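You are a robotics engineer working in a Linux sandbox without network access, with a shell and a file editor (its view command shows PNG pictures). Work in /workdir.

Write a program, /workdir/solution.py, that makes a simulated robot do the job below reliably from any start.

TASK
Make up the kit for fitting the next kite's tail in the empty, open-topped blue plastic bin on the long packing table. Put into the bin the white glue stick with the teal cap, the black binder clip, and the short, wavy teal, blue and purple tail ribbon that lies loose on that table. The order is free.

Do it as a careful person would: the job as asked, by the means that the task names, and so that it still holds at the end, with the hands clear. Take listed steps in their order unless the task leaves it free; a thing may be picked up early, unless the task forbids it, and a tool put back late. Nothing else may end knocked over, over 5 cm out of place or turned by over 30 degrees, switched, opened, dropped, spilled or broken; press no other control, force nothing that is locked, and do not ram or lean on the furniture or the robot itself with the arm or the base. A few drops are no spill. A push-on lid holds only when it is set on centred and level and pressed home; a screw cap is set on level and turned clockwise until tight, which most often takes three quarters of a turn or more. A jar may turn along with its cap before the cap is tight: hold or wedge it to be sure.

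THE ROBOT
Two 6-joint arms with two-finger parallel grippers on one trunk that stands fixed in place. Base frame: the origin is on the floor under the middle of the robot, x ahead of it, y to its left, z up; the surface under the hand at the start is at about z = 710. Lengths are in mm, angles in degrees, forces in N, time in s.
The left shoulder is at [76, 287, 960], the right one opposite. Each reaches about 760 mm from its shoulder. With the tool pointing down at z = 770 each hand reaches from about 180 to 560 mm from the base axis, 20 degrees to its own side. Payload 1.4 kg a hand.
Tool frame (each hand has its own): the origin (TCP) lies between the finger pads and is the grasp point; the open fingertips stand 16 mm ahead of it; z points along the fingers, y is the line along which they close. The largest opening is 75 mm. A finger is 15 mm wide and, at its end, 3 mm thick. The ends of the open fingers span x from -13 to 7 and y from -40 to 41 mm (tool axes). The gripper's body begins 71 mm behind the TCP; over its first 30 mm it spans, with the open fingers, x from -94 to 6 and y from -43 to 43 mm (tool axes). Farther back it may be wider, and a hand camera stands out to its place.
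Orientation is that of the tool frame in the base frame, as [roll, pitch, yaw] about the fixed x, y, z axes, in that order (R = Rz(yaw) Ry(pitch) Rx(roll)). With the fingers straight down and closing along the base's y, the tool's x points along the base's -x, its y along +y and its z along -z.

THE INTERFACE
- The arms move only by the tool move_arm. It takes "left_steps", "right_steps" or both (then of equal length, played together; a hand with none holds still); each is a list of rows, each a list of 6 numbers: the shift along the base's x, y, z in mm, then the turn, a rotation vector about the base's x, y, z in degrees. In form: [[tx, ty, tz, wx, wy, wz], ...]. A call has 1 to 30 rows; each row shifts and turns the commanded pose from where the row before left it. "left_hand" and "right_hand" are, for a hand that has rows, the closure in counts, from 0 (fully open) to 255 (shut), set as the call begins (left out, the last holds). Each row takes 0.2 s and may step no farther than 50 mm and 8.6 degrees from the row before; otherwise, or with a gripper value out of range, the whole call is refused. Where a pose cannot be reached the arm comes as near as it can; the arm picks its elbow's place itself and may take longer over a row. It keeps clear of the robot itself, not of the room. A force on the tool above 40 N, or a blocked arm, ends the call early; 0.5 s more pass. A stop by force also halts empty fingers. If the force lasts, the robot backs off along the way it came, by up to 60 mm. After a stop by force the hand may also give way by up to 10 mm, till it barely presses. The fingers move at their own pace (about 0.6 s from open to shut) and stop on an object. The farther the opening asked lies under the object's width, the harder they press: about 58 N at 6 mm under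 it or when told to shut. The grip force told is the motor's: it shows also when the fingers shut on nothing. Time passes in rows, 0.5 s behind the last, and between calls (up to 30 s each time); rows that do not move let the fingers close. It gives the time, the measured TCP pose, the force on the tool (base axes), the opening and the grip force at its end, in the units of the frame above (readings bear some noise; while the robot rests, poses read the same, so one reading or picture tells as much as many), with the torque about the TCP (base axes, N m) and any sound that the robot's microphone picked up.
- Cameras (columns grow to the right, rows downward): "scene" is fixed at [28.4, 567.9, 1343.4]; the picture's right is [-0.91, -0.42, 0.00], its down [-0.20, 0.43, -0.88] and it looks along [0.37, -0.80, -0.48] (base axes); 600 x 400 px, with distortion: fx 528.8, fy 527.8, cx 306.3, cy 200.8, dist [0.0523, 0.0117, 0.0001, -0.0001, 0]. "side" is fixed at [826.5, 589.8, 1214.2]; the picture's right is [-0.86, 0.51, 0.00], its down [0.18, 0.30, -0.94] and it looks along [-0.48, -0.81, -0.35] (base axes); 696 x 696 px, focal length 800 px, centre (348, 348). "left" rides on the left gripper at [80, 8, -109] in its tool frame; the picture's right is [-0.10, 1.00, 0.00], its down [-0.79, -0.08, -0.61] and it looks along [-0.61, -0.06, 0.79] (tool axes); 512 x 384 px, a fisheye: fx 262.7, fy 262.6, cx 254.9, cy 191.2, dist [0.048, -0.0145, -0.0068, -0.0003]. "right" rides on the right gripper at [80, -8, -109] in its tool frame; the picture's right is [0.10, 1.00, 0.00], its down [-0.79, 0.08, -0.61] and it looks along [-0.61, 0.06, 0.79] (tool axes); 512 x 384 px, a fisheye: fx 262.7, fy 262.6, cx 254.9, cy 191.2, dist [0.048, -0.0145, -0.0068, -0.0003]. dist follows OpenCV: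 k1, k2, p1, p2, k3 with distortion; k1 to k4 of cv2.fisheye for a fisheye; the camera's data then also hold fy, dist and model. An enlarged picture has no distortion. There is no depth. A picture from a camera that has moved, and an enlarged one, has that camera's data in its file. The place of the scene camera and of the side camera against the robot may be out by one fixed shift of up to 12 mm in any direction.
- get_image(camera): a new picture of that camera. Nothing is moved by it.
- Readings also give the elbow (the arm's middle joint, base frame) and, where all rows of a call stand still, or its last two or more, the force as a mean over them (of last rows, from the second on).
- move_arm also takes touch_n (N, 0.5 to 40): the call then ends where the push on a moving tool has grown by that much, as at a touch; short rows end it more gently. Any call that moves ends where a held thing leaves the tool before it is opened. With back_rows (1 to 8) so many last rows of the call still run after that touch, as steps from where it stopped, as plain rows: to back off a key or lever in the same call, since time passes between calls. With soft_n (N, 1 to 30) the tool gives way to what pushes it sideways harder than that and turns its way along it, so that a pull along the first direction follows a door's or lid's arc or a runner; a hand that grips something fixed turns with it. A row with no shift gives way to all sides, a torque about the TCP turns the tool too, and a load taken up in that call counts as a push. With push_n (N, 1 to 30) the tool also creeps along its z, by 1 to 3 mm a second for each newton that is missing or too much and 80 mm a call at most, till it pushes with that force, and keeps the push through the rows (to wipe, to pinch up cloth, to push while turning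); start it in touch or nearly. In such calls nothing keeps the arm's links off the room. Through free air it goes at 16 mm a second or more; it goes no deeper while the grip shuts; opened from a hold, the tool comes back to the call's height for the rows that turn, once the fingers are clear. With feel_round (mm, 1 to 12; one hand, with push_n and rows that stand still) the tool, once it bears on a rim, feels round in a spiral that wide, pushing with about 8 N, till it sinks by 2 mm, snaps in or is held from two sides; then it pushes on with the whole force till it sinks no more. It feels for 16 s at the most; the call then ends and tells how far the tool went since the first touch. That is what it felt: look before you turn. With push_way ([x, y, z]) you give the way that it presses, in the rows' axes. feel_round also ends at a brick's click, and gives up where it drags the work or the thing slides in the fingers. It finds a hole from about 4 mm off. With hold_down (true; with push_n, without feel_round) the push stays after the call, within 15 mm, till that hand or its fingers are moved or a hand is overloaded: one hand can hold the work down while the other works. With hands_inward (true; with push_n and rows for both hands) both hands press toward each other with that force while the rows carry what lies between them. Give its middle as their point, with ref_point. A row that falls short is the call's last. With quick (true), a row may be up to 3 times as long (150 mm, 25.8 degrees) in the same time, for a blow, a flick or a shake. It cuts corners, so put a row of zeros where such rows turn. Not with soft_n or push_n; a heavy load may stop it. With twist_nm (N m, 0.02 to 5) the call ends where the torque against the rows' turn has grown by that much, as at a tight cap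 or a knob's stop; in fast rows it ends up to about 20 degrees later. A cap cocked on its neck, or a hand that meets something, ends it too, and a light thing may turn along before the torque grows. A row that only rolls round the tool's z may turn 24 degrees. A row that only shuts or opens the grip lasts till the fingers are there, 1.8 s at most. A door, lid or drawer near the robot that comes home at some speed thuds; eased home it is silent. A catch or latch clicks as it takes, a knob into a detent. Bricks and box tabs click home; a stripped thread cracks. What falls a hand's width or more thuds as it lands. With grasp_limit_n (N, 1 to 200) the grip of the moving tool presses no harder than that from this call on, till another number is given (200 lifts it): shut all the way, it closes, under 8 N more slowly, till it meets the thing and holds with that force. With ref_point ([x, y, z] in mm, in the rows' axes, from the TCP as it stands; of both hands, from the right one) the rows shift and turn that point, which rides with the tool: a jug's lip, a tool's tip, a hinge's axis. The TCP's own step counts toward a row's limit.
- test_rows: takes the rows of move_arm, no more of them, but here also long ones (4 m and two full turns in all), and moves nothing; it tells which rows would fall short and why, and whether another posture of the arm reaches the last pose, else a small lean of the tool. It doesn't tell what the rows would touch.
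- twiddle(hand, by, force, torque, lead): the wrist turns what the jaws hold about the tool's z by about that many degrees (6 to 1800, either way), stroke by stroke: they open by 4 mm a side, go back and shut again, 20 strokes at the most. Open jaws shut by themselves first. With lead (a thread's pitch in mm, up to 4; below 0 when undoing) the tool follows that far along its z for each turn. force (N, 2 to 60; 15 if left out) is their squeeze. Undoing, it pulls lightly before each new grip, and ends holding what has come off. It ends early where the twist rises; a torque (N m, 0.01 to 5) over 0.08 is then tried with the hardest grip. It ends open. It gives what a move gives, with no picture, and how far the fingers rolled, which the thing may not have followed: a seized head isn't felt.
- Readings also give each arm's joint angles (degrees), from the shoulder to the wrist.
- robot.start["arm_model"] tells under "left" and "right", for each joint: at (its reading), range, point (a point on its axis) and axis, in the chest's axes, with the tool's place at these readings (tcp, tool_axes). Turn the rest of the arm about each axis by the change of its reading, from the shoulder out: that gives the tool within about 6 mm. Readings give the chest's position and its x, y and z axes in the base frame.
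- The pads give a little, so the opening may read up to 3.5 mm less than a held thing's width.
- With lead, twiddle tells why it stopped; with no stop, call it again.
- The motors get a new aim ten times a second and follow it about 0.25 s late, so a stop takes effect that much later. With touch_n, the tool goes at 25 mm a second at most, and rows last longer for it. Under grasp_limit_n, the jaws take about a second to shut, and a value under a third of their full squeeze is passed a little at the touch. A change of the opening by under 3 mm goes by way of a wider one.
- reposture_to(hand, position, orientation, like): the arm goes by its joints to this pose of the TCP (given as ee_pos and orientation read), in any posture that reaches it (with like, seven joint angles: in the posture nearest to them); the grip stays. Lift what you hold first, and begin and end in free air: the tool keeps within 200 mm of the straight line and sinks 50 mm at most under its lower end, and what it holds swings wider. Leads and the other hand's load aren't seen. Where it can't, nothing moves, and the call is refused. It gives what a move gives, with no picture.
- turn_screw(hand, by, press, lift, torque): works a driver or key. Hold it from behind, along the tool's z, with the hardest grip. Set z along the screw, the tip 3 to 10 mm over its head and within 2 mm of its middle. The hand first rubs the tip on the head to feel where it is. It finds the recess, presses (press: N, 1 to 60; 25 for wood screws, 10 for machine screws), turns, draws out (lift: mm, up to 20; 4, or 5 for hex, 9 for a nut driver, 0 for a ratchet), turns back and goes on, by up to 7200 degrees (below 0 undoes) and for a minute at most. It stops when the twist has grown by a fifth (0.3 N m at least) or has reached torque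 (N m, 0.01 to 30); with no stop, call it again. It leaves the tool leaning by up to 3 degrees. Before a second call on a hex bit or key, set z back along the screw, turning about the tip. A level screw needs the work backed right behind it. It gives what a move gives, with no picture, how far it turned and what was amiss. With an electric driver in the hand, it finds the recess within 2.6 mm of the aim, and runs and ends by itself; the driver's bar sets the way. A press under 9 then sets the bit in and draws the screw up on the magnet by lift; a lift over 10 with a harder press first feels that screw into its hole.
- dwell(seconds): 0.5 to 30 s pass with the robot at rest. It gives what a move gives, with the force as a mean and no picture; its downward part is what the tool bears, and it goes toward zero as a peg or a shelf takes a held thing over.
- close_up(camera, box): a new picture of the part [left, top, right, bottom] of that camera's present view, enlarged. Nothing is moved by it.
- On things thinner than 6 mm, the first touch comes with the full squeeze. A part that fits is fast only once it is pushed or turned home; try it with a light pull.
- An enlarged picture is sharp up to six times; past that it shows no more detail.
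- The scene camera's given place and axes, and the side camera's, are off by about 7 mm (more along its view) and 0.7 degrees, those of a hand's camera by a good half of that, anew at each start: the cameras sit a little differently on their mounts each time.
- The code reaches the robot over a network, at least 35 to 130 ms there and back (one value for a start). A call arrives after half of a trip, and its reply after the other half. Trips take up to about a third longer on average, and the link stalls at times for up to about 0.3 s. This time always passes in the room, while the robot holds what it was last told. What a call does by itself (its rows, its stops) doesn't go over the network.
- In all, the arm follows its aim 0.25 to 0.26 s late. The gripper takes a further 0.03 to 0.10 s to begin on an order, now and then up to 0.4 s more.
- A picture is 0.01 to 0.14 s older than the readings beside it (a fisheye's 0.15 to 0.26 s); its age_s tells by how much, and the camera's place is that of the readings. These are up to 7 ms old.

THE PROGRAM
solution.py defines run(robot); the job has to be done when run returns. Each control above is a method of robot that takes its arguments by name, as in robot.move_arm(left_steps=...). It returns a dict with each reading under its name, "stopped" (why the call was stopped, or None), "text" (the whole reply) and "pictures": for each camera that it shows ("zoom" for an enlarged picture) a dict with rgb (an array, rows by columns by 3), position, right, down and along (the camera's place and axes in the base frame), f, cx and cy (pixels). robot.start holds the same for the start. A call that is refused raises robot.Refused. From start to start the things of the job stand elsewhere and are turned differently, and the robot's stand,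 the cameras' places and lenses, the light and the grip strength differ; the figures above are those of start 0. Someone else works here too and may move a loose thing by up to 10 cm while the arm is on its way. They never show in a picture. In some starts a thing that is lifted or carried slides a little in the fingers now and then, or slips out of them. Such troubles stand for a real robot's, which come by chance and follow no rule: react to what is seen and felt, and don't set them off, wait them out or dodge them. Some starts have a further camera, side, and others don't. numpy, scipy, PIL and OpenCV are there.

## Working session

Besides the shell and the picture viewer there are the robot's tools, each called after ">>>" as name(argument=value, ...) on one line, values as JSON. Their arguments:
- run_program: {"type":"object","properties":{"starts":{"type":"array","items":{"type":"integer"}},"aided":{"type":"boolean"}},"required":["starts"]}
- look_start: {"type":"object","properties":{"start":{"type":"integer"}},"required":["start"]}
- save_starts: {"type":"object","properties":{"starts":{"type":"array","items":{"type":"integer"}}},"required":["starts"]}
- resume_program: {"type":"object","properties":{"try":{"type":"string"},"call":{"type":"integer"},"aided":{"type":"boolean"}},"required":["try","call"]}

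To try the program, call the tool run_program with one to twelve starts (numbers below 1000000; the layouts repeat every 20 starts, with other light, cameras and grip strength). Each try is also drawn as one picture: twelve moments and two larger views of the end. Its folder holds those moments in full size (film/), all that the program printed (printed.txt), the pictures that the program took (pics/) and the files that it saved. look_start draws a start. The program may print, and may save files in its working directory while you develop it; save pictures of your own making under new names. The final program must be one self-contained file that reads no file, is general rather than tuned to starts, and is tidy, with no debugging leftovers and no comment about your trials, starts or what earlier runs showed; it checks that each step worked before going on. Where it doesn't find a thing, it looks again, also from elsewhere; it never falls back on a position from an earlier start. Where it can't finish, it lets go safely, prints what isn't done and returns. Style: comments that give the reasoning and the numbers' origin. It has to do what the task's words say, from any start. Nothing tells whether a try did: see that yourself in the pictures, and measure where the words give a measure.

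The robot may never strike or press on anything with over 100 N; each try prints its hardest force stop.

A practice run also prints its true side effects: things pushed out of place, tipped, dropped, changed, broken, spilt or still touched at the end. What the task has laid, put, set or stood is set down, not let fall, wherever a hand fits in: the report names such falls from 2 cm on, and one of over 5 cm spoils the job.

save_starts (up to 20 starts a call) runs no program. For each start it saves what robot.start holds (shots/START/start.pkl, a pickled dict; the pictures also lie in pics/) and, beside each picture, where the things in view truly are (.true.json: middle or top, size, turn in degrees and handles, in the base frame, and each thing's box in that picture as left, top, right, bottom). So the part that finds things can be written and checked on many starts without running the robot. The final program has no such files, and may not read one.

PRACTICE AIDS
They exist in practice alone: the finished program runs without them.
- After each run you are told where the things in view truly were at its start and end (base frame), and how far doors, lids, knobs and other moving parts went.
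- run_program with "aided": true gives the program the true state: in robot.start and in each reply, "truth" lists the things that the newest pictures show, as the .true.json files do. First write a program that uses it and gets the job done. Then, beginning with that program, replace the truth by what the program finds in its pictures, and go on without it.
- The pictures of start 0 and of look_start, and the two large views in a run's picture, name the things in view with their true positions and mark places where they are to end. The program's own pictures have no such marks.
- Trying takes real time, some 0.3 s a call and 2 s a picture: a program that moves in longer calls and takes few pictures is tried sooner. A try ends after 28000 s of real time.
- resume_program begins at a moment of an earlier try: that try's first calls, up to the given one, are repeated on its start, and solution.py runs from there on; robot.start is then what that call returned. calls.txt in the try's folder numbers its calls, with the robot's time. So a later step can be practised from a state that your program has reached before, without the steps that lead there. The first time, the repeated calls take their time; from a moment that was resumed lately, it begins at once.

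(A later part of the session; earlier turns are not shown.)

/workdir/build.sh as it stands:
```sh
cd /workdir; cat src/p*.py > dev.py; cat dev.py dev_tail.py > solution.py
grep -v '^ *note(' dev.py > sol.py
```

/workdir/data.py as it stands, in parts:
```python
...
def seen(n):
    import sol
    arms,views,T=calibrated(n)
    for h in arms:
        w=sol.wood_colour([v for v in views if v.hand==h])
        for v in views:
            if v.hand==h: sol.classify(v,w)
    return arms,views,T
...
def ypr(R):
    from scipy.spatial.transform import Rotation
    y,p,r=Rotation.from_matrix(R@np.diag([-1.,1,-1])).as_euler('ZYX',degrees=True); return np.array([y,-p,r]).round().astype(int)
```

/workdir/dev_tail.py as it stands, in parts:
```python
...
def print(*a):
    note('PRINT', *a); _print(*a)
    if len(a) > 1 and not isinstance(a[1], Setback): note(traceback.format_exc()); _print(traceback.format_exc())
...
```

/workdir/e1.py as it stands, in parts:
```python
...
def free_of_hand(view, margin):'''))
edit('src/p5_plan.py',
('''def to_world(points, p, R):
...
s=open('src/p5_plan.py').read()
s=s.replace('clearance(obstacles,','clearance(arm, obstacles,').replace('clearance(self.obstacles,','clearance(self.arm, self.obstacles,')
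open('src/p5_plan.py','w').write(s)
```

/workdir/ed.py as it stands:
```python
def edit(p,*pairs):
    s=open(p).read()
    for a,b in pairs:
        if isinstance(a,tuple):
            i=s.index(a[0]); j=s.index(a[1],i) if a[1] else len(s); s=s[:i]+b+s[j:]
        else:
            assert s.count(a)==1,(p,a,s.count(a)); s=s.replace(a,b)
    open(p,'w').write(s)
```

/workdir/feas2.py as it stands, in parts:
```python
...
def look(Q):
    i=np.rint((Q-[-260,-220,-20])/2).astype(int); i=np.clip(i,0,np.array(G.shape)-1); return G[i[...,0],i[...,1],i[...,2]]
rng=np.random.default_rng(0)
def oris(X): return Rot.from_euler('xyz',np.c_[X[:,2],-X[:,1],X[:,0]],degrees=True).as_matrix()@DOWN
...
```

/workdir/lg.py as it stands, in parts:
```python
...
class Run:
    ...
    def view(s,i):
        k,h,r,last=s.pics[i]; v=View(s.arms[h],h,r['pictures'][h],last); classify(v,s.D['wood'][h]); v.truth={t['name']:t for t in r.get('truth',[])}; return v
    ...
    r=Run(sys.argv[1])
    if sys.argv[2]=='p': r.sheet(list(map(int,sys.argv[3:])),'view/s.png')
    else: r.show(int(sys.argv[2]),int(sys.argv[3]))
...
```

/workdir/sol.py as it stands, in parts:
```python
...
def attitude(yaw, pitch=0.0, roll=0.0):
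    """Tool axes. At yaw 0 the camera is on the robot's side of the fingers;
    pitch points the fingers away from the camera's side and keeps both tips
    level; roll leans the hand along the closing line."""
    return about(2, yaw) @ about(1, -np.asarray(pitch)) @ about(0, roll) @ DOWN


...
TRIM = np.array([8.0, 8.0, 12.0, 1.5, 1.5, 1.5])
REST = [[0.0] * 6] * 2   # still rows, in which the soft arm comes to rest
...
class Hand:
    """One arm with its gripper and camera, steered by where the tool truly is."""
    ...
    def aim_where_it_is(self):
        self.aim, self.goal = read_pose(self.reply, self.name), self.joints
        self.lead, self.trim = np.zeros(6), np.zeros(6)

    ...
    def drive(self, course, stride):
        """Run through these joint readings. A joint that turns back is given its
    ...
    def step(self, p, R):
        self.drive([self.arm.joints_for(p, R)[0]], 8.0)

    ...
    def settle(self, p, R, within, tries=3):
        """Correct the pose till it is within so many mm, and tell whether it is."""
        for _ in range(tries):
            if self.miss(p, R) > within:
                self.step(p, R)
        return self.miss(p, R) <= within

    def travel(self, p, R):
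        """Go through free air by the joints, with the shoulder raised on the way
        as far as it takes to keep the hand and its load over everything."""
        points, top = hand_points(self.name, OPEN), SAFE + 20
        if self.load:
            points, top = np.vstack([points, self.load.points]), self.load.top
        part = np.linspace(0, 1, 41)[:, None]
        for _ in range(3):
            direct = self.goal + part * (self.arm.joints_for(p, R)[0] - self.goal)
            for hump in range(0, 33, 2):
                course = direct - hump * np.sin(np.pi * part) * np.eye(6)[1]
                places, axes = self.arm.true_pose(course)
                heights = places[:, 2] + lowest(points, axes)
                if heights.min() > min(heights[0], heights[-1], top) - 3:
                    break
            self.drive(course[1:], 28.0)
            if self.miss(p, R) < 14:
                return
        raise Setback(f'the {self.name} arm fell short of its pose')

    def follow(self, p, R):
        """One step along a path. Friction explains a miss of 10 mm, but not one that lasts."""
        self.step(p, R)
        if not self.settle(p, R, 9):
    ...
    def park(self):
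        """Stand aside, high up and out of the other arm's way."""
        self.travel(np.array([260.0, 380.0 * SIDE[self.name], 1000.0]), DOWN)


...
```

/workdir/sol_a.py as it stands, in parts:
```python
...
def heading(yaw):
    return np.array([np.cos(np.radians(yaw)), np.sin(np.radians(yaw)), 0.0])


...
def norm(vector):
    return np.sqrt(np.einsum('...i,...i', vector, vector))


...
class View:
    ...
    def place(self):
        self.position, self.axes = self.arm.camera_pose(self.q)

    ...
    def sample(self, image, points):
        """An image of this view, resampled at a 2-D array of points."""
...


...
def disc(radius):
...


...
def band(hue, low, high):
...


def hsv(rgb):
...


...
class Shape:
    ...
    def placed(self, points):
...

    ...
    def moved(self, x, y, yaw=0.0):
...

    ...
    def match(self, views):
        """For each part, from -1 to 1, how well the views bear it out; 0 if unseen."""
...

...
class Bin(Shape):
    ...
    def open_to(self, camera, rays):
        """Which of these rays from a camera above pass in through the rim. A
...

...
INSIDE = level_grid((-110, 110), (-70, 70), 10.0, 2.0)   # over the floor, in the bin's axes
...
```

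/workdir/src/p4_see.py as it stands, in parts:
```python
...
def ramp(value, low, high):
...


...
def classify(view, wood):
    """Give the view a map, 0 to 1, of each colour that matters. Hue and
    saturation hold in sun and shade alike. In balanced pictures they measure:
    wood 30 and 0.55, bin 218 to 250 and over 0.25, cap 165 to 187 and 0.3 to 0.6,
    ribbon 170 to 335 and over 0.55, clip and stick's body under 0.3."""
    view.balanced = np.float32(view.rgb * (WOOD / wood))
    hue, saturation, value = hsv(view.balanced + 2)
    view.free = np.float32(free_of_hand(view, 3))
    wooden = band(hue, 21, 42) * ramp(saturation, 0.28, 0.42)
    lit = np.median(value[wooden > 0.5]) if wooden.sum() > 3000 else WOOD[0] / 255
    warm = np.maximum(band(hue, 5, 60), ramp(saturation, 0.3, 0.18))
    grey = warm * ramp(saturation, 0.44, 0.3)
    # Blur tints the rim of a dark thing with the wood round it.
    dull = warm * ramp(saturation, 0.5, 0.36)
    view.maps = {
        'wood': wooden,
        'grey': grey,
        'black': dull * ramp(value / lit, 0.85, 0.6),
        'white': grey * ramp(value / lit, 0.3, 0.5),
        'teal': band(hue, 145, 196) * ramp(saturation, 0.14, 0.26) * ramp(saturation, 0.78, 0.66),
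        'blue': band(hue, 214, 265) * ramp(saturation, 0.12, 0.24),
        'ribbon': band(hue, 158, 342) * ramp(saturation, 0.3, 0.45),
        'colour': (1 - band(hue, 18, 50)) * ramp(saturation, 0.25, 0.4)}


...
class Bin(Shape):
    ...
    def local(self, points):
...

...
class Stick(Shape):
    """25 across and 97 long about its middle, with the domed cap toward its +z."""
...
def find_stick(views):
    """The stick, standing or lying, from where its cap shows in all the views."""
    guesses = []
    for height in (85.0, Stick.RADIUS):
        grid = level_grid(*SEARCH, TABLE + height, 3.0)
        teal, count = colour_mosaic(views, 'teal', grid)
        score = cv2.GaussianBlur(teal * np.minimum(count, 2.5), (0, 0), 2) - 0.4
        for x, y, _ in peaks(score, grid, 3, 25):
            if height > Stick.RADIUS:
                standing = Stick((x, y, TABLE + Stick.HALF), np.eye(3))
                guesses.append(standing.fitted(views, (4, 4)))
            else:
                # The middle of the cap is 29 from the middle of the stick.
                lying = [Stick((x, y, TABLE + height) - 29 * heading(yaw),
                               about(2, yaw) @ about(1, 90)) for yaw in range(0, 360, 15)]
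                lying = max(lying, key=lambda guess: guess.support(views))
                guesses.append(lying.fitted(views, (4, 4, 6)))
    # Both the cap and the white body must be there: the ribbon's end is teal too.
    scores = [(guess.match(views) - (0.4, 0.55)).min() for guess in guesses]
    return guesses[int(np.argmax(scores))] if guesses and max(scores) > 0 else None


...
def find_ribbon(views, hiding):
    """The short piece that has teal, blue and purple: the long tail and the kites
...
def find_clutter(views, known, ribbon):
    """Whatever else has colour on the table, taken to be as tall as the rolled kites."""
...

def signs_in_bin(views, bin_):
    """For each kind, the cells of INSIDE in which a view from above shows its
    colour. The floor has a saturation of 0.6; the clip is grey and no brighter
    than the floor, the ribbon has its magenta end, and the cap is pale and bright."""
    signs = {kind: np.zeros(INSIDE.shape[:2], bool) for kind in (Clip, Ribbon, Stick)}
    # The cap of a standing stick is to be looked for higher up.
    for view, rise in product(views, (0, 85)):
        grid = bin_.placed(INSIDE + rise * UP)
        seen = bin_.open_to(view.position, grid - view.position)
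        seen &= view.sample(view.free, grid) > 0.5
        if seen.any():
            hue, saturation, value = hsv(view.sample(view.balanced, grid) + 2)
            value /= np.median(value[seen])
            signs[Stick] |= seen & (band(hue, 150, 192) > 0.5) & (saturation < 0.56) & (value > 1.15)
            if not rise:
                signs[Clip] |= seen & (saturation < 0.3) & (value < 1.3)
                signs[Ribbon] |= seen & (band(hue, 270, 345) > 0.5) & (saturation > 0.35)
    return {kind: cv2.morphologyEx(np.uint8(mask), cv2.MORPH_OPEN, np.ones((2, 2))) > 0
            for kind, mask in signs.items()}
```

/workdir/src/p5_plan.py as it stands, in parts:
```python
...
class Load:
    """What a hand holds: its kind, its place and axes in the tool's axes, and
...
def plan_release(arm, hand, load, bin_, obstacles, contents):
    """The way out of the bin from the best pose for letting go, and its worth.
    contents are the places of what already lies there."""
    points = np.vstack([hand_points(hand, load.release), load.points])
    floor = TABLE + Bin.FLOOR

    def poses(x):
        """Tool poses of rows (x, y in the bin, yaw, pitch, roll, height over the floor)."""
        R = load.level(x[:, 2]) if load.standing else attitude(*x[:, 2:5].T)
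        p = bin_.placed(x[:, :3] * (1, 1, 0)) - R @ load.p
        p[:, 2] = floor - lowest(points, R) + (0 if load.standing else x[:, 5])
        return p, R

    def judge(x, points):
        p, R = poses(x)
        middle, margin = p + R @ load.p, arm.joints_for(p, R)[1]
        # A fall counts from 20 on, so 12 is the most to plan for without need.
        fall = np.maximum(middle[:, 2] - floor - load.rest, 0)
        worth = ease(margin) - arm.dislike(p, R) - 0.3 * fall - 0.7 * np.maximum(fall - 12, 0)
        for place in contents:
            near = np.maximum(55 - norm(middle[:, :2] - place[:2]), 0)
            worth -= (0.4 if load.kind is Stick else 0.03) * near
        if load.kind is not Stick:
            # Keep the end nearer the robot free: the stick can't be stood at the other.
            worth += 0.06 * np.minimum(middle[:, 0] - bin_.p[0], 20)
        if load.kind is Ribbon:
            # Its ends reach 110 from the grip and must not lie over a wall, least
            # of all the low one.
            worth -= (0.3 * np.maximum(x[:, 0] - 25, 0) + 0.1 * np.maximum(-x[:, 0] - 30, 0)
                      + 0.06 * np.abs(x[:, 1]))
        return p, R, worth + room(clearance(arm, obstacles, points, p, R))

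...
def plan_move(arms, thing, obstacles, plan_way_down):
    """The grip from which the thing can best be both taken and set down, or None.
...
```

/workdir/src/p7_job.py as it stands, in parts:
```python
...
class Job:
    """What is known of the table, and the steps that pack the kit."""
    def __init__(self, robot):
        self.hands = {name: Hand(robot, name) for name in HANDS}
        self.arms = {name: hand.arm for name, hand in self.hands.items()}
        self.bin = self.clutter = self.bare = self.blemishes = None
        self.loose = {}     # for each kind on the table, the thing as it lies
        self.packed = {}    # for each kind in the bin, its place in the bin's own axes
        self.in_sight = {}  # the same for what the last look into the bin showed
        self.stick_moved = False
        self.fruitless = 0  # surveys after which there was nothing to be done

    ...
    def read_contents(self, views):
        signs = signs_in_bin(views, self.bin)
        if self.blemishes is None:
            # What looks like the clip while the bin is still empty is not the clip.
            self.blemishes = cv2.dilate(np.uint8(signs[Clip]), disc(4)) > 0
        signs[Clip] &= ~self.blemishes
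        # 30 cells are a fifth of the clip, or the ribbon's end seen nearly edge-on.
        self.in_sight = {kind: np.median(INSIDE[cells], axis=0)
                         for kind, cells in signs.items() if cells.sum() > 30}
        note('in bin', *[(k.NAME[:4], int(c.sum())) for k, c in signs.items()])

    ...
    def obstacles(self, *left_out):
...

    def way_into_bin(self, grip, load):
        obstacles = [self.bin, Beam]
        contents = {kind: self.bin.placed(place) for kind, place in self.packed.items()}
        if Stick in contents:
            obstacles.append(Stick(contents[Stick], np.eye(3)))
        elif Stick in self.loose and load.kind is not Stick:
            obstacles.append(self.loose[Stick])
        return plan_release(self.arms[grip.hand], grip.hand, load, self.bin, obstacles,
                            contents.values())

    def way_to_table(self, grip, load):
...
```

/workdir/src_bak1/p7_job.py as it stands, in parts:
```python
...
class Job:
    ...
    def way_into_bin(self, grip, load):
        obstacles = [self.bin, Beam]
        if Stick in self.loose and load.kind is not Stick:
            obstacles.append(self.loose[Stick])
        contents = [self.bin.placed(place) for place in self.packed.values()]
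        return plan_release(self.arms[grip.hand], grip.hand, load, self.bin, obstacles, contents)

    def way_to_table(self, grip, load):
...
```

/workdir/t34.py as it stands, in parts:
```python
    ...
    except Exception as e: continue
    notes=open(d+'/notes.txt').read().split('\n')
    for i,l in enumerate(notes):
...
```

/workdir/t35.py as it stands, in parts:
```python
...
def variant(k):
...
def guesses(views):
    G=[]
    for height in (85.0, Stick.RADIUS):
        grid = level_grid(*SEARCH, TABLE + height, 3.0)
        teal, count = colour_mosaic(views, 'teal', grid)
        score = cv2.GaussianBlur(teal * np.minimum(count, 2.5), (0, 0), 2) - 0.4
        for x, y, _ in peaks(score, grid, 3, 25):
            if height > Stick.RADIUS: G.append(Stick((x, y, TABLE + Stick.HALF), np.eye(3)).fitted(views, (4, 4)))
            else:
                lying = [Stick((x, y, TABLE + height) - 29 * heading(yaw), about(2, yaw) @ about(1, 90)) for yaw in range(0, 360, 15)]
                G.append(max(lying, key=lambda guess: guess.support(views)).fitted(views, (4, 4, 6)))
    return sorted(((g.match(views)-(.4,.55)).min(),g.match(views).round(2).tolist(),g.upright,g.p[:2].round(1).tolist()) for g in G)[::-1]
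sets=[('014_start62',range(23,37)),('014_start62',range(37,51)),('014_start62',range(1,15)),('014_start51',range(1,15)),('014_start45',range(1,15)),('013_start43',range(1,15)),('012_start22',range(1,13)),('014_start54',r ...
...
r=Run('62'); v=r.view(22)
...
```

```bash
cd /workdir; cat > t36.py <<'E'
exec(open('t35.py').read().split("sets=")[0].replace("return sorted(((g.match","return G\n    return sorted(((g.match"))
def report(tag,V):
    for v in V: variant(1)(v)
    out=[]
    for g in guesses(V):
        m=g.match(V)
        if m[0]>0.2 and m[1]>0.45:
            beside=np.mean([g.moved(*40*heading(a)[:2]).match(V) for a in (45,135,225,315)],0)
            out.append('%s %s m %.2f %.2f b %.2f %.2f'%('S' if g.upright else 'L',g.p[:2].round().astype(int),*m,*beside))
    print(tag,' | '.join(dict.fromkeys(out)),flush=True)
if sys.argv[1]=='a':
    for n in range(100,120): report(n,seen(n)[1])
else:
    for d in sorted(glob.glob('runs/01[2-4]_*')):
        try: r=Run(d[5:])
        except Exception: continue
        ends=[int(m) for m in re.findall(r'\|p(\d+)\] stock',open(d+'/notes.txt').read())]
        for e in ends: report(d[9:]+' p%d'%e,[r.view(i) for i in range(max(e-13,1),e+1)])
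E
export OMP_NUM_THREADS=1 OPENBLAS_NUM_THREADS=1; python3 t36.py a > o1.txt & python3 t36.py b > o2.txt; wait; cat o1.txt o2.txt | cut -c1-200
```

```text
100 S [321  23] m 0.61 0.89 b -0.97 -0.74 | L [666 359] m 0.63 0.75 b -0.63 0.26 | L [669 358] m 0.60 0.77 b -0.62 0.27 | L [657 358] m 0.56 0.68 b -0.64 0.22
101 S [314 -40] m 0.73 0.96 b -0.98 -0.42 | L [696 273] m 0.50 0.56 b -0.73 0.13 | L [707 277] m 0.46 0.59 b -0.73 0.19 | L [683 324] m 0.42 0.53 b -0.70 0.30
102 S [302   5] m 0.77 0.95 b -0.95 -0.69 | L [607 354] m 0.70 0.54 b -0.67 -0.04 | L [607 355] m 0.72 0.52 b -0.67 -0.04 | L [611 354] m 0.67 0.56 b -0.67 -0.03
103 S [337 147] m 0.74 0.95 b -0.94 -0.79
104 S [391  20] m 0.71 0.98 b -0.96 -0.81 | L [728 333] m 0.60 0.81 b -0.72 0.32 | L [723 332] m 0.57 0.70 b -0.71 0.25 | L [732 333] m 0.60 0.82 b -0.72 0.34
105 S [293 152] m 0.76 0.98 b -0.95 -0.48
106 S [280  11] m 0.79 0.97 b -0.96 -0.71
107 S [329  -6] m 0.63 0.96 b -0.98 -0.76
108 S [313  27] m 0.73 0.92 b -0.96 -0.45 | L [683 327] m 0.42 0.91 b -0.71 0.57 | L [684 329] m 0.42 0.90 b -0.71 0.56 | L [678 324] m 0.40 0.89 b -0.70 0.52
109 S [353 110] m 0.79 0.96 b -0.93 -0.74
110 S [304  93] m 0.68 0.93 b -0.95 -0.76
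111 S [306  45] m 0.63 0.96 b -0.92 -0.72 | L [620 339] m 0.25 0.49 b -0.71 0.15 | L [622 340] m 0.26 0.50 b -0.71 0.16
112 S [295  14] m 0.81 0.95 b -0.97 -0.41 | L [661 348] m 0.34 0.77 b -0.72 0.44 | L [658 345] m 0.31 0.72 b -0.71 0.41 | L [663 350] m 0.35 0.78 b -0.73 0.45
113 S [386  40] m 0.72 0.97 b -0.95 -0.78 | L [725 329] m 0.36 0.87 b -0.76 0.58 | L [729 332] m 0.36 0.87 b -0.77 0.61 | L [718 322] m 0.36 0.79 b -0.75 0.46
114 S [297  47] m 0.73 0.96 b -0.98 -0.74 | L [625 381] m 0.37 0.69 b -0.64 0.29 | L [645 336] m 0.55 0.46 b -0.69 -0.19 | L [623 375] m 0.34 0.60 b -0.65 0.18
115 S [402 -48] m 0.72 0.91 b -0.96 -0.80
116 S [315  -7] m 0.72 0.96 b -0.95 -0.72 | L [618 313] m 0.80 0.49 b -0.65 -0.31 | L [618 312] m 0.80 0.49 b -0.64 -0.31 | L [621 349] m 0.70 0.59 b -0.61 0.19
117 S [366  40] m 0.75 0.98 b -0.96 -0.56 | L [721 309] m 0.64 0.59 b -0.70 0.10 | L [719 306] m 0.63 0.53 b -0.70 0.05 | L [736 309] m 0.48 0.61 b -0.70 0.20
118 S [304  19] m 0.81 0.95 b -0.95 -0.35 | L [682 412] m 0.48 0.47 b -0.60 0.04
119 S [292  95] m 0.79 0.95 b -0.95 -0.08 | S [291  89] m 0.47 0.65 b -0.96 -0.10
start22 p12 S [301   3] m 0.79 0.95 b -0.97 -0.71 | L [607 347] m 0.31 0.84 b -0.75 0.51 | L [609 348] m 0.32 0.84 b -0.76 0.51 | L [602 343] m 0.29 0.81 b -0.75 0.47
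start22 p37 S [310 143] m 0.67 0.93 b -0.95 -0.50 | L [604 345] m 0.26 0.85 b -0.74 0.53 | L [607 345] m 0.27 0.86 b -0.74 0.55 | L [598 342] m 0.24 0.81 b -0.75 0.46
start22 p54 L [607 348] m 0.38 0.77 b -0.73 0.38 | L [605 344] m 0.35 0.74 b -0.72 0.37 | L [599 342] m 0.30 0.69 b -0.73 0.32
start22 p66 L [605 345] m 0.28 0.84 b -0.75 0.53 | L [606 345] m 0.28 0.85 b -0.75 0.53 | L [599 342] m 0.29 0.79 b -0.75 0.45
start24 p12 S [390  19] m 0.63 0.94 b -0.96 -0.79 | L [726 332] m 0.25 0.47 b -0.75 -0.15
start28 p12 S [314  26] m 0.75 0.96 b -0.95 -0.44 | L [685 336] m 0.43 0.67 b -0.75 0.07 | L [686 335] m 0.43 0.67 b -0.75 0.06 | L [685 335] m 0.42 0.68 b -0.75 0.07
start32 p12 S [295  13] m 0.81 0.95 b -0.97 -0.39
start32 p26 S [295  13] m 0.81 0.95 b -0.97 -0.46
start35 p12 S [403 -49] m 0.75 0.95 b -0.97 -0.75 | L [713 290] m 0.66 0.67 b -0.69 0.27 | L [714 292] m 0.66 0.70 b -0.68 0.28 | L [726 291] m 0.59 0.76 b -0.66 0.38
start38 p12 S [303  20] m 0.81 0.96 b -0.95 -0.35 | L [689 361] m 0.52 0.61 b -0.72 0.33 | L [698 364] m 0.45 0.63 b -0.72 0.41 | L [667 406] m 0.41 0.62 b -0.69 0.40
start41 p14 S [314 -39] m 0.79 0.96 b -0.97 -0.36 | L [691 269] m 0.29 0.80 b -0.80 0.42 | L [702 274] m 0.29 0.83 b -0.80 0.52
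start42 p14 S [301   6] m 0.81 0.95 b -0.97 -0.71 | L [605 353] m 0.23 0.75 b -0.74 0.24 | L [603 351] m 0.22 0.73 b -0.74 0.23 | L [612 352] m 0.21 0.77 b -0.74 0.27
start43 p14 S [334 148] m 0.62 0.95 b -0.95 -0.80
start46 p14 S [282  11] m 0.81 0.95 b -0.96 -0.76
start46 p29 S [282  11] m 0.71 0.96 b -0.97 -0.72 | L [633 329] m 0.24 0.71 b -0.72 0.39 | L [635 331] m 0.23 0.73 b -0.73 0.42 | L [634 329] m 0.20 0.74 b -0.72 0.41
start47 p14 S [329  -6] m 0.72 0.96 b -0.98 -0.74 | L [674 305] m 0.76 0.65 b -0.67 -0.05 | L [672 304] m 0.72 0.66 b -0.67 -0.06 | L [681 306] m 0.72 0.69 b -0.66 -0.03
start49 p14 S [353 110] m 0.71 0.96 b -0.91 -0.74
start44 p14 S [390  18] m 0.74 0.97 b -0.96 -0.81 | L [727 326] m 0.48 0.66 b -0.75 0.30 | L [724 324] m 0.48 0.66 b -0.74 0.29 | L [725 325] m 0.47 0.66 b -0.74 0.29
start45 p14 S [291 153] m 0.76 0.97 b -0.95 -0.54
start48 p14 S [314  29] m 0.75 0.96 b -0.95 -0.43 | L [681 335] m 0.22 0.72 b -0.77 0.31 | L [682 336] m 0.22 0.72 b -0.77 0.31
start48 p37 
start51 p14 S [305  46] m 0.66 0.95 b -0.92 -0.73
start51 p37 L [622 340] m 0.31 0.71 b -0.76 0.23 | L [618 335] m 0.32 0.59 b -0.76 0.25 | L [617 339] m 0.27 0.71 b -0.76 0.22
start52 p14 S [294  13] m 0.83 0.96 b -0.97 -0.37
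start52 p29 S [295  13] m 0.83 0.97 b -0.90 -0.27
start54 p14 S [300  48] m 0.74 0.96 b -0.95 -0.67 | L [649 378] m 0.28 0.55 b -0.67 0.21
start62 p14 S [302   4] m 0.79 0.94 b -0.96 -0.76
start62 p36 S [310 145] m 0.56 0.89 b -0.94 -0.82 | L [614 359] m 0.30 0.64 b -0.73 0.01 | L [621 361] m 0.21 0.68 b -0.73 0.05 | L [614 360] m 0.30 0.64 b -0.73 0.02
start62 p50 S [310 145] m 0.53 0.90 b -0.91 -0.72 | L [612 359] m 0.61 0.58 b -0.66 -0.07 | L [613 359] m 0.62 0.57 b -0.66 -0.07
```

```bash
cd /workdir; cat > t37.py <<'E'
from lg import *
import glob,re
tiles=[]
for d in sorted(glob.glob('runs/01[34]_*')):
    try: r=Run(d[5:])
    except Exception: continue
    ks=[int(m) for m in re.findall(r'\|p(\d+)\] packed',open(d+'/notes.txt').read())]
    v=r.view(ks[1]); b=r.bin; grid=b.placed(INSIDE)
    seen=b.open_to(v.position,grid-v.position)&(v.sample(v.free,grid)>0.5)
    rgb=v.sample(v.balanced,grid); hue,s,val=hsv(cv2.GaussianBlur(rgb,(0,0),0.7)+2); val/=np.median(val[seen]); h0,s0=np.median(hue[seen]),np.median(s[seen])
    m=seen&((np.abs(hue-h0)>14)|(np.abs(s-s0)>0.16))
    m=cv2.morphologyEx(np.uint8(m),cv2.MORPH_OPEN,np.ones((2,2)))>0
    im=np.uint8(255*np.clip(rgb/np.percentile(rgb[seen],99),0,1)**0.7)[...,::-1]*seen[...,None]
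    mk=np.dstack([m*255,m*255,(seen*60)+m*195]).astype(np.uint8)
    t=cv2.resize(np.hstack([im,mk]).astype(np.uint8),None,fx=2.1,fy=2.1,interpolation=0); cv2.putText(t,d[-2:]+' %.0f %.2f'%(h0,s0),(2,12),0,0.45,(0,255,255),1); tiles.append(t)
while len(tiles)%5: tiles.append(0*tiles[0])
cv2.imwrite('view/s.png',np.vstack([np.hstack(tiles[i:i+5]) for i in range(0,len(tiles),5)]))
E
python3 t37.py
```

```text
(no output)
```

View /workdir/view/s.png

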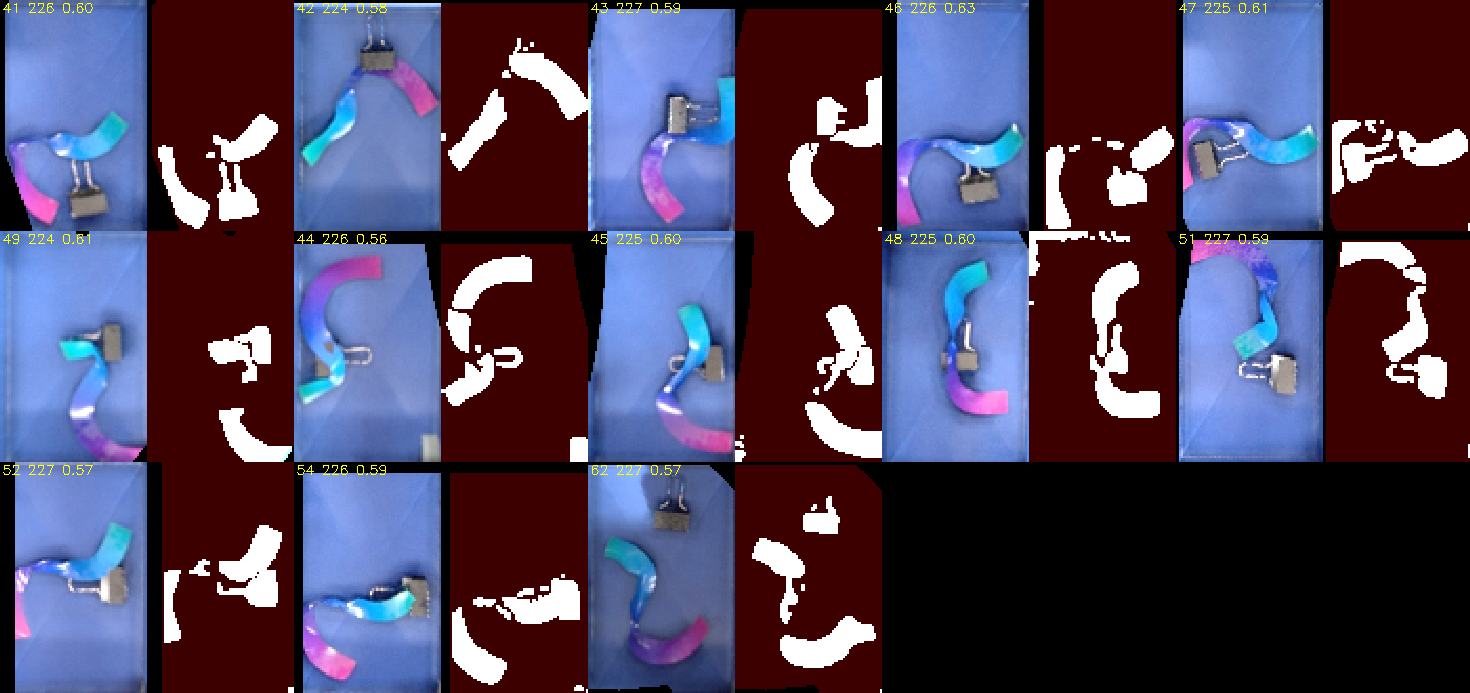

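```bash
cd /workdir; cat > t38.py <<'E'
from lg import *
import glob,re
for d in sorted(glob.glob('runs/01[34]_*')):
    try: r=Run(d[5:])
    except Exception: continue
    out=[]
    for k in sorted(set([int(m) for m in re.findall(r'\|p(\d+)\] in bin',open(d+'/notes.txt').read())])):
        for kk in ([k-1,k] if f'p{k}] stock' in open(d+'/notes.txt').read() else [k]):
            v=r.view(kk); b=r.bin; grid=b.placed(INSIDE)
            seen=b.open_to(v.position,grid-v.position)&(v.sample(v.free,grid)>0.5)
            hue,s,val=hsv(v.sample(v.balanced,grid)+2); val/=np.median(val[seen])
            m=seen&(s<0.3)&(val>1.0); m2=seen&(band(hue,140,192)>.5)&(s<.56)
            o=lambda m,k:int(cv2.morphologyEx(np.uint8(m),cv2.MORPH_OPEN,disc(k)).sum())
            out.append(f'p{kk}:{o(m,4)}/{o(m2,3)}')
            if d[-2:]=='51' and kk>=23:
                for name,mm in (('body',s<0.3),('cap',band(hue,140,200)>.5)):
                    mm=cv2.morphologyEx(np.uint8(mm&seen),cv2.MORPH_OPEN,disc(4))>0
                    if mm.sum(): print('   ',kk,name,mm.sum(),[np.percentile(x[mm],[10,50,90]).round(2).tolist() for x in (hue.astype(float),s.astype(float),val.astype(float))])
    print(d[-2:],' '.join(out))
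E
python3 t38.py
```

```text
41 p13:0/0 p14:0/0 p17:0/0 p20:0/0 p23:0/179
42 p13:0/0 p14:0/0 p17:0/0 p21:0/0 p24:0/136
43 p13:0/0 p14:0/0 p17:0/0 p20:0/0 p23:0/206
46 p13:0/0 p14:0/0 p28:0/0 p29:0/0 p32:0/0 p35:0/0 p38:0/217
47 p13:0/0 p14:0/0 p17:0/0 p20:0/0 p23:0/239
49 p13:0/0 p14:0/0 p17:0/0 p20:0/0 p23:0/231
44 p13:0/0 p14:0/0 p17:0/0 p20:0/0 p23:0/252
45 p13:0/0 p14:0/0 p17:0/0 p20:0/0 p23:0/221
48 p13:0/0 p14:0/0 p17:0/0 p20:0/0 p23:0/278 p36:0/270 p37:0/215
    23 body 538 [[15.4, 249.92, 282.03], [0.06, 0.09, 0.15], [0.59, 1.63, 1.91]]
    23 cap 173 [[193.43, 196.26, 198.55], [0.5, 0.61, 0.73], [0.87, 0.99, 1.03]]
    36 body 348 [[231.98, 265.0, 312.59], [0.04, 0.08, 0.15], [1.16, 1.6, 1.74]]
    36 cap 187 [[191.4, 194.07, 197.26], [0.45, 0.58, 0.71], [0.65, 0.94, 1.0]]
    37 body 442 [[20.29, 269.17, 313.17], [0.05, 0.08, 0.14], [0.62, 1.6, 1.91]]
    37 cap 182 [[192.06, 194.33, 197.26], [0.47, 0.59, 0.7], [0.79, 1.01, 1.06]]
51 p13:0/0 p14:0/0 p17:0/0 p20:0/0 p23:335/0 p36:311/0 p37:319/0
52 p13:0/0 p14:0/0 p28:0/0 p29:0/0 p32:0/0 p35:0/0 p38:0/246
54 p13:0/0 p14:0/0 p17:0/0 p20:0/0 p23:0/216
62 p13:0/0 p14:0/0 p17:0/0 p21:0/0 p35:0/0 p36:0/0 p49:0/0 p50:0/0 p53:0/251
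```

```bash
cd /workdir; cat > e2.py <<'E'
from ed import edit
edit('src/p4_see.py',
('''    wood 30 and 0.55, bin 218 to 250 and over 0.25, cap 165 to 187 and 0.3 to 0.6,
    ribbon 170 to 335 and over 0.55, clip and stick's body under 0.3."""''',
'''    wood 30 and 0.55, bin 218 to 250 and over 0.25, cap 165 to 187 and 0.3 to 0.6,
    ribbon 170 to 335 and over 0.55, clip and stick's body under 0.3. Where only
    the wood's glow lights the stick, its cap goes to 140 and its body to 0.37."""'''),
('''        'white': grey * ramp(value / lit, 0.3, 0.5),
        'teal': band(hue, 145, 196) * ramp(saturation, 0.14, 0.26) * ramp(saturation, 0.78, 0.66),''',
'''        'white': warm * ramp(saturation, 0.46, 0.36) * ramp(value / lit, 0.3, 0.5),
        'teal': band(hue, 120, 196) * ramp(saturation, 0.12, 0.22) * ramp(saturation, 0.78, 0.66),'''),
('''    # Both the cap and the white body must be there: the ribbon's end is teal too.
    scores = [(guess.match(views) - (0.4, 0.55)).min() for guess in guesses]
    return guesses[int(np.argmax(scores))] if guesses and max(scores) > 0 else None
''','''
    def score(guess):
        # Both the cap and the white body must be there: the ribbon's end is teal too.
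        cap, body = guess.match(views)
        # Glare next to the long tail's green is white as well, but spreads all round.
        beside = -1 if guess.upright else np.mean(
            [guess.moved(x, y).match(views)[1] for x, y in product((-28, 28), repeat=2)])
        return min(cap - 0.3, body - 0.6, body - beside - 0.9)

    best = max(guesses, key=score, default=None)
    return best if best and score(best) > 0 else None
'''),
(('def signs_in_bin(views, bin_):',None),None) if False else
('''    """For each kind, the cells of INSIDE in which a view from above shows its
    colour. The floor has a saturation of 0.6; the clip is grey and no brighter
    than the floor, the ribbon has its magenta end, and the cap is pale and bright."""
    signs = {kind: np.zeros(INSIDE.shape[:2], bool) for kind in (Clip, Ribbon, Stick)}
''','''    """For each kind, the cells of INSIDE in which a view from above shows its
    colour, and the cells that are not bare. The floor has a hue of 226 and a
    saturation of 0.6; the clip is grey and no brighter than the floor, the ribbon
    has its magenta end, and the stick its pale cap or, if it lies, its white body."""
    def patches(mask, kernel=np.ones((2, 2))):
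        return cv2.morphologyEx(np.uint8(mask & seen), cv2.MORPH_OPEN, kernel) > 0

    clip, ribbon, stick, covered = np.zeros((4, *INSIDE.shape[:2]), bool)
'''),
('''            signs[Stick] |= seen & (band(hue, 150, 192) > 0.5) & (saturation < 0.56) & (value > 1.15)
            if not rise:
                signs[Clip] |= seen & (saturation < 0.3) & (value < 1.3)
                signs[Ribbon] |= seen & (band(hue, 270, 345) > 0.5) & (saturation > 0.35)
    return {kind: cv2.morphologyEx(np.uint8(mask), cv2.MORPH_OPEN, np.ones((2, 2))) > 0
            for kind, mask in signs.items()}
''','''            stick |= patches((band(hue, 150, 192) > 0.5) & (saturation < 0.56) & (value > 1.15))
            if not rise:
                stick |= patches((saturation < 0.3) & (value > 1), disc(4))
                clip |= patches((saturation < 0.3) & (value < 1.3))
                ribbon |= patches((band(hue, 270, 345) > 0.5) & (saturation > 0.35))
                covered |= patches((np.abs(hue - 226) > 15) | (np.abs(saturation - 0.6) > 0.17))
    return {Clip: clip, Ribbon: ribbon, Stick: stick}, covered
'''))
edit('src/p7_job.py',
('''        signs = signs_in_bin(views, self.bin)
''','''        signs, covered = signs_in_bin(views, self.bin)
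        self.covered = INSIDE[::2, ::2][covered[::2, ::2]]
'''),
('''        self.bin = self.clutter = self.bare = self.blemishes = None
''','''        self.bin = self.clutter = self.bare = self.covered = self.blemishes = None
'''),
('''        contents = {kind: self.bin.placed(place) for kind, place in self.packed.items()}
        if Stick in contents:
            obstacles.append(Stick(contents[Stick], np.eye(3)))
''','''        contents = self.bin.placed(np.vstack([self.covered, *self.packed.values()]))
        if Stick in self.packed:
            obstacles.append(Stick(self.bin.placed(self.packed[Stick]), np.eye(3)))
'''),
('''        return plan_release(self.arms[grip.hand], grip.hand, load, self.bin, obstacles,
                            contents.values())
''','''        return plan_release(self.arms[grip.hand], grip.hand, load, self.bin, obstacles, contents)
'''))
edit('src/p5_plan.py',
('''    contents are the places of what already lies there."""''','''    contents are points on what already lies there."""'''),
('''        for place in contents:
            near = np.maximum(55 - norm(middle[:, :2] - place[:2]), 0)
            worth -= (0.4 if load.kind is Stick else 0.03) * near
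''','''        # The stick topples if its foot, 25 across, is set on anything.
        apart = norm(middle[:, None, :2] - contents[:, :2]).min(1, initial=40)
        worth += (0.6 if load.kind is Stick else 0.05) * (apart - 40)
'''))
E
python3 e2.py; sh build.sh; cat > t39.py <<'E'
from lg import *
import glob,re,sol
for d in sorted(glob.glob('runs/01[34]_*')):
    try: r=Run(d[5:])
    except Exception: continue
    N=open(d+'/notes.txt').read(); ks=[int(m) for m in re.findall(r'\|p(\d+)\] packed',N)]
    e=int(re.findall(r'\|p(\d+)\] stock',N)[0]); V=[r.view(i) for i in range(1,e+1)]
    job=Job.__new__(Job); job.arms=r.arms; job.bin=r.bin; job.blemishes=None; job.read_contents(V[-2:]); n0=len(job.covered)
    s=find_stick(V); job.clutter=find_clutter(V,[r.bin,s],find_ribbon(V,[r.bin,s])); job.loose={Stick:s}
    job.packed={k:r.bin.local(np.array(list(map(float,m.split())))) for k,m in zip((Clip,Ribbon),re.findall(r'packed [a-z ]+\[([^\]]+)\]',N))}
    job.read_contents([r.view(ks[1])])
    g=plan_move(job.arms,s,job.obstacles(Stick),job.way_into_bin); L=Load(s,g.p,g.R); p,R=g.way_down.poses[0]; m=r.bin.local(p+R@L.p)
    job2=list(job.in_sight); cov=job.covered; job.read_contents([r.view(ks[2])])
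    print(d[-2:],'empty',n0,'cells',len(cov),g.hand,ypr(R),'clear %.0f'%g.way_down.clear,m[:2],'apart %.0f'%norm(cov[:,:2]-m[:2]).min(),[k.NAME[:4] for k in job2],[k.NAME[:4] for k in job.in_sight],flush=True)
E
OMP_NUM_THREADS=1 python3 t39.py
```

```text
41 empty 0 cells 258 right [-9 20  0] clear 23 [-33.6   1.4] apart 48 ['bind', 'ribb'] ['bind', 'ribb', 'glue']
42 empty 0 cells 224 right [68 35  0] clear 21 [40.  16.3] apart 43 ['bind', 'ribb'] ['bind', 'ribb', 'glue']
43 empty 1 cells 232 left [ 4 20  0] clear 20 [-60.1   1.6] apart 47 ['bind', 'ribb'] ['bind', 'ribb', 'glue']
46 empty 0 cells 229 right [-8 10  0] clear 22 [-55.9   0.8] apart 78 ['bind', 'ribb'] ['bind', 'ribb', 'glue']
47 empty 0 cells 222 right [ 2 20  0] clear 21 [-52.3   1.3] apart 59 ['bind', 'ribb'] ['bind', 'ribb', 'glue']
49 empty 13 cells 195 left [-10  20   0] clear 21 [-48.1  -3.7] apart 42 ['bind', 'ribb'] ['bind', 'ribb', 'glue']
44 empty 59 cells 253 right [ 1 42  0] clear 21 [-32.   -0.3] apart 34 ['bind', 'ribb'] ['bind', 'ribb', 'glue']
45 empty 1 cells 264 left [-79  35   0] clear 20 [-27.4 -26. ] apart 44 ['bind', 'ribb'] ['bind', 'ribb', 'glue']
48 empty 30 cells 293 right [89 42  0] clear 20 [ 64.8 -31.1] apart 31 ['bind', 'ribb'] ['bind', 'glue']
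51 empty 2 cells 247 right [91  0  0] clear 20 [-38.7 -35.9] apart 39 ['bind', 'ribb'] ['bind', 'ribb', 'glue']
52 empty 1 cells 239 right [ 3 20  0] clear 20 [-60.5  -3.4] apart 40 ['bind', 'ribb'] ['bind', 'ribb', 'glue']
54 empty 6 cells 244 right [-7 20  0] clear 20 [-46.5  -0.8] apart 58 ['bind', 'ribb', 'glue'] ['bind', 'ribb', 'glue']
62 empty 8 cells 297 right [92 42  0] clear 20 [-0.2 30.6] apart 38 ['bind', 'ribb'] ['bind', 'ribb', 'glue']
```

```bash
cd /workdir; python3 - <<'E'
from ed import edit
edit('src/p4_see.py',("""            stick |= patches((band(hue, 150, 192) > 0.5) & (saturation < 0.56) & (value > 1.15))
""","""            stick |= patches((hue > 140) & (hue < 192) & (saturation < 0.56), disc(3))
"""),("""                ribbon |= patches((band(hue, 270, 345) > 0.5) & (saturation > 0.35))""","""                ribbon |= patches((hue > 270) & (hue < 345) & (saturation > 0.35))"""))
E
sh build.sh; cat dev_tail.py; cat > t40.py <<'E'
from lg import *
import glob,re
for d in sorted(glob.glob('runs/01[234]_*')):
    try: r=Run(d[5:])
    except Exception: continue
    N=open(d+'/notes.txt').read(); out=[]
    for k in sorted(set(int(m) for m in re.findall(r'\|p(\d+)\] (?:in bin|packed)',N))):
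        s,c=signs_in_bin([r.view(k)],r.bin); out.append('/'.join(str(int(x.sum())) for x in s.values()))
    print(d[5:],*out)
E
python3 t40.py
```

```text
# ---- development logging (not part of the final program)
import pickle, time, traceback
np.set_printoptions(precision=1, suppress=True, linewidth=200)
LOG = []
def _fmt(a):
    if isinstance(a, tuple) and len(a) == 2 and np.shape(a[1]) == (3, 3):
        y, p, r = Rotation.from_matrix(a[1] @ DOWN).as_euler('ZYX', degrees=True)
        return f'{np.round(a[0])}{np.round([y, -p, r])}'
    if isinstance(a, (float, np.floating)): return f'{a:.2f}'
    if isinstance(a, np.ndarray) and np.abs(a).max() <= 1: return str([round(float(v), 2) for v in a.ravel()])
    return str(a)
def note(*a):
    line = f"[{sum(e[0] != 'note' for e in LOG) - 1}|p{sum(e[0] == 'get_image' for e in LOG)}] " + ' '.join(map(_fmt, a))
    LOG.append(('note', line)); open('notes.txt', 'a').write(line + '\n')
class _Proxy:
    def __init__(s, r): s.r, s.start, s.Refused = r, r.start, r.Refused
    def __getattr__(s, name):
        def call(**k):
            out = getattr(s.r, name)(**k); LOG.append((name, k, out)); return out
        return call
_run, _init, _print = run, Job.__init__, print
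def print(*a):
    note('PRINT', *a); _print(*a)
    if len(a) > 1 and not isinstance(a[1], Setback): note(traceback.format_exc()); _print(traceback.format_exc())
JOBS = []
def _init2(s, r): JOBS.append(s); _init(s, r)
Job.__init__ = _init2
STEPS = []
_step = Hand.step
def _step2(s, *pose):
    try: return _step(s, *pose)
    finally: STEPS.append((sum(e[0] != 'note' for e in LOG) - 1, s.name, pose, s.pose, s.gap))
Hand.step = _step2
def run(robot):
    LOG.append(('start', {}, robot.start)); t = time.process_time()
    try: _run(_Proxy(robot))
    except BaseException: note(traceback.format_exc()); raise
    finally:
        note('cpu', time.process_time() - t)
        j = JOBS[-1]
        pickle.dump({'log': LOG, 'steps': STEPS, 'errors': {h: a.errors for h, a in j.arms.items()}, 'wood': {h: a.wood for h, a in j.hands.items()},
                     'bin': j.bin and (j.bin.p, j.bin.R)}, open('log.pkl', 'wb'))
012_start22 1/251/0 174/254/231
012_start24 301/0/0 238/246/0 237/229/343
012_start28 202/0/0 195/318/0 195/312/229
012_start32 273/0/0 145/311/0 181/294/242
012_start35 214/0/0 271/279/0 219/279/280
012_start38 0/81/0 194/50/0 217/75/255
013_start41 0/0/0 234/0/0 260/254/0 285/277/293
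013_start42 0/0/0 0/273/0 145/279/0 175/273/257
013_start43 0/0/0 133/0/0 144/249/0 138/238/275
013_start46 0/0/0 0/0/0 220/0/0 226/146/0 217/203/324
013_start47 0/0/0 176/0/0 159/111/0 219/244/303
013_start49 0/0/0 202/0/0 145/123/0 183/110/340
014_start44 117/0/0 315/0/0 189/248/0 212/234/357
014_start45 0/0/0 222/0/0 135/281/0 161/284/299
014_start48 0/0/0 164/0/0 101/263/0 152/26/399 135/193/327
014_start51 0/0/0 183/0/0 195/156/0 189/229/335 176/269/319
014_start52 0/0/0 0/0/0 209/0/0 208/108/0 245/237/363
014_start54 0/0/0 173/0/0 157/281/0 198/266/216
014_start62 0/0/0 0/263/0 156/241/0 151/241/0 109/154/0 157/234/368
```

```bash
cd /workdir; python3 - <<'E'
from ed import edit
edit('src/p6_motion.py',("""            self.drive(course[1:], 28.0)
            if self.miss(p, R) < 14:
                return
""","""            self.drive(course[1:], 28.0)
            miss = self.miss(p, R)
            if miss > 6 and (np.abs(self.trim) >= TRIM).any():
                # Nothing holds it back up here, so it is the reckoning of the aim that is out.
                self.aim_where_it_is()
            if miss < 14:
                return
"""))
E
sh build.sh; cp sol.py solution.py; cat >> solution.py <<'E'

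def run(robot):
    T={t['name']:t for t in robot.start['truth']}; b=[t for n,t in T.items() if n.startswith('bin')][0]
    c=np.array(b['middle']); h=Hand(robot,'right'); Hand(robot,'left').park()
    R=attitude(0,10); p=c+(-30,-70,0); p[2]=900
    h.travel(p,R); h.settle(p,R,3)
    for z in (880,860,840,825): p[2]=z; h.step(p,R)
    def go(rows,**k):
        r=robot.move_arm(right_steps=rows,**k); print(len(rows),r['t'],r['right_ee_pos'],r['right_finger_gap'],r['stopped'],[l[:200] for l in r['text'].split('\n') if not l.startswith(('left_','right_','t:','chest')) and 'joints allow' not in l])
    go(REST*4,right_hand=255,grasp_limit_n=1); go(REST*4)
    go([[0,0,15,0,0,0]]*12+REST); go(REST); go(REST); go([[0,0,10,0,0,0]]*2+REST)
E
```

```text
(no output)
```

>>> run_program(starts=[6], aided=true)

```text
start 6: the program crashed; ended at 0 s after 0 calls; force stops 0; side effects: none; picture: runs/015_start6/film.png
truly, at the start (base frame, mm): glue stick middle [283.0, 16.0, 758.0], turned 102.0 degrees; bin marked TAILS middle [554.0, -16.0, 773.0], turned 93.0 degrees; binder clip middle [299.0, -65.0, 718.0], turned 175.0 degrees; curled ribbon middle [372.0, 39.0, 714.0]; kite rod middle [495.0, 223.0, 711.0]; long rainbow tail middle [446.0, 340.0, 695.0]
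truly, at the end (base frame, mm): glue stick middle [283.0, 16.0, 758.0], turned 102.0 degrees; bin marked TAILS middle [554.0, -16.0, 773.0], turned 93.0 degrees; binder clip middle [299.0, -65.0, 718.0], turned 175.0 degrees; curled ribbon middle [372.0, 39.0, 714.0]; kite rod middle [495.0, 223.0, 711.0]; long rainbow tail middle [446.0, 340.0, 695.0]
Traceback (most recent call last):
  File "solution.py", line 1723, in run
    c=np.array(b['middle']); h=Hand(robot,'right'); Hand(robot,'left').park()
               ~^^^^^^^^^^
KeyError: 'middle'
```

```bash
cd /workdir; sed -i "s/    c=np.array(b\['middle'\]);/    c=np.array([554.,-16,773]);/" solution.py; tail -12 solution.py | head -4
```

```text
    job.report()

def run(robot):
    T={t['name']:t for t in robot.start['truth']}; b=[t for n,t in T.items() if n.startswith('bin')][0]
```

>>> run_program(starts=[6], aided=true)

```text
start 6: the program ran to its end; ended at 32 s after 15 calls; force stops 0; side effects: parts bin was pushed out of place; parts bin is still touched; picture: runs/016_start6/film.png
truly, at the start (base frame, mm): glue stick middle [283.0, 16.0, 758.0], turned 102.0 degrees; bin marked TAILS middle [554.0, -16.0, 773.0], turned 93.0 degrees; binder clip middle [299.0, -65.0, 718.0], turned 175.0 degrees; curled ribbon middle [372.0, 39.0, 714.0]; kite rod middle [495.0, 223.0, 711.0]; long rainbow tail middle [446.0, 340.0, 695.0]
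truly, at the end (base frame, mm): glue stick middle [283.0, 16.0, 758.0], turned 102.0 degrees; bin marked TAILS middle [563.0, -30.0, 792.0], turned 93.0 degrees; binder clip middle [299.0, -65.0, 718.0], turned 175.0 degrees; curled ribbon middle [372.0, 39.0, 714.0]; packed kite middle [595.0, -181.0, 746.0]; packed kite middle [599.0, -180.0, 730.0], turned 90.0 degrees; packed kite middle [592.0, -180.0, 722.0], turned 90.0 degrees; packed kite middle [638.0, -179.0, 738.0], turned 90.0 degrees; packed kite middle [603.0, -179.0, 714.0], turned 90.0 degrees; packed kite middle [599.0, -237.0, 730.0], turned 90.0 degrees; packed kite middle [634.0, -237.0, 746.0]; packed kite middle [629.0, -238.0, 738.0], turned 90.0 degrees; packed kite middle [594.0, -296.0, 746.0]; packed kite middle [638.0, -297.0, 738.0], turned 90.0 degrees; packed kite middle [660.0, -295.0, 730.0], turned 90.0 degrees; packed kite middle [608.0, -355.0, 746.0]
8 23.0 [523.9, -85.6, 831.0] 3.5 None []
8 25.2 [523.9, -85.5, 831.1] 3.5 None []
14 27.4 [533.8, -82.3, 862.0] 4.8 None ["right hand out of reach, approached as far as the arm can: row 4 (row 4: the arm can't take that pose from this posture; short by 8.0 mm and 0.0 degrees)"]
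2 28.8 [532.8, -82.8, 872.2] 5.8 None []
2 30.6 [526.6, -87.1, 868.4] 5.7 None []
4 31.9 [536.3, -83.2, 870.7] 6.6 None ["right hand out of reach, approached as far as the arm can: row 1 (row 1: the arm can't take that pose from this posture; short by 6.0 mm and 0.0 degrees)"]
```

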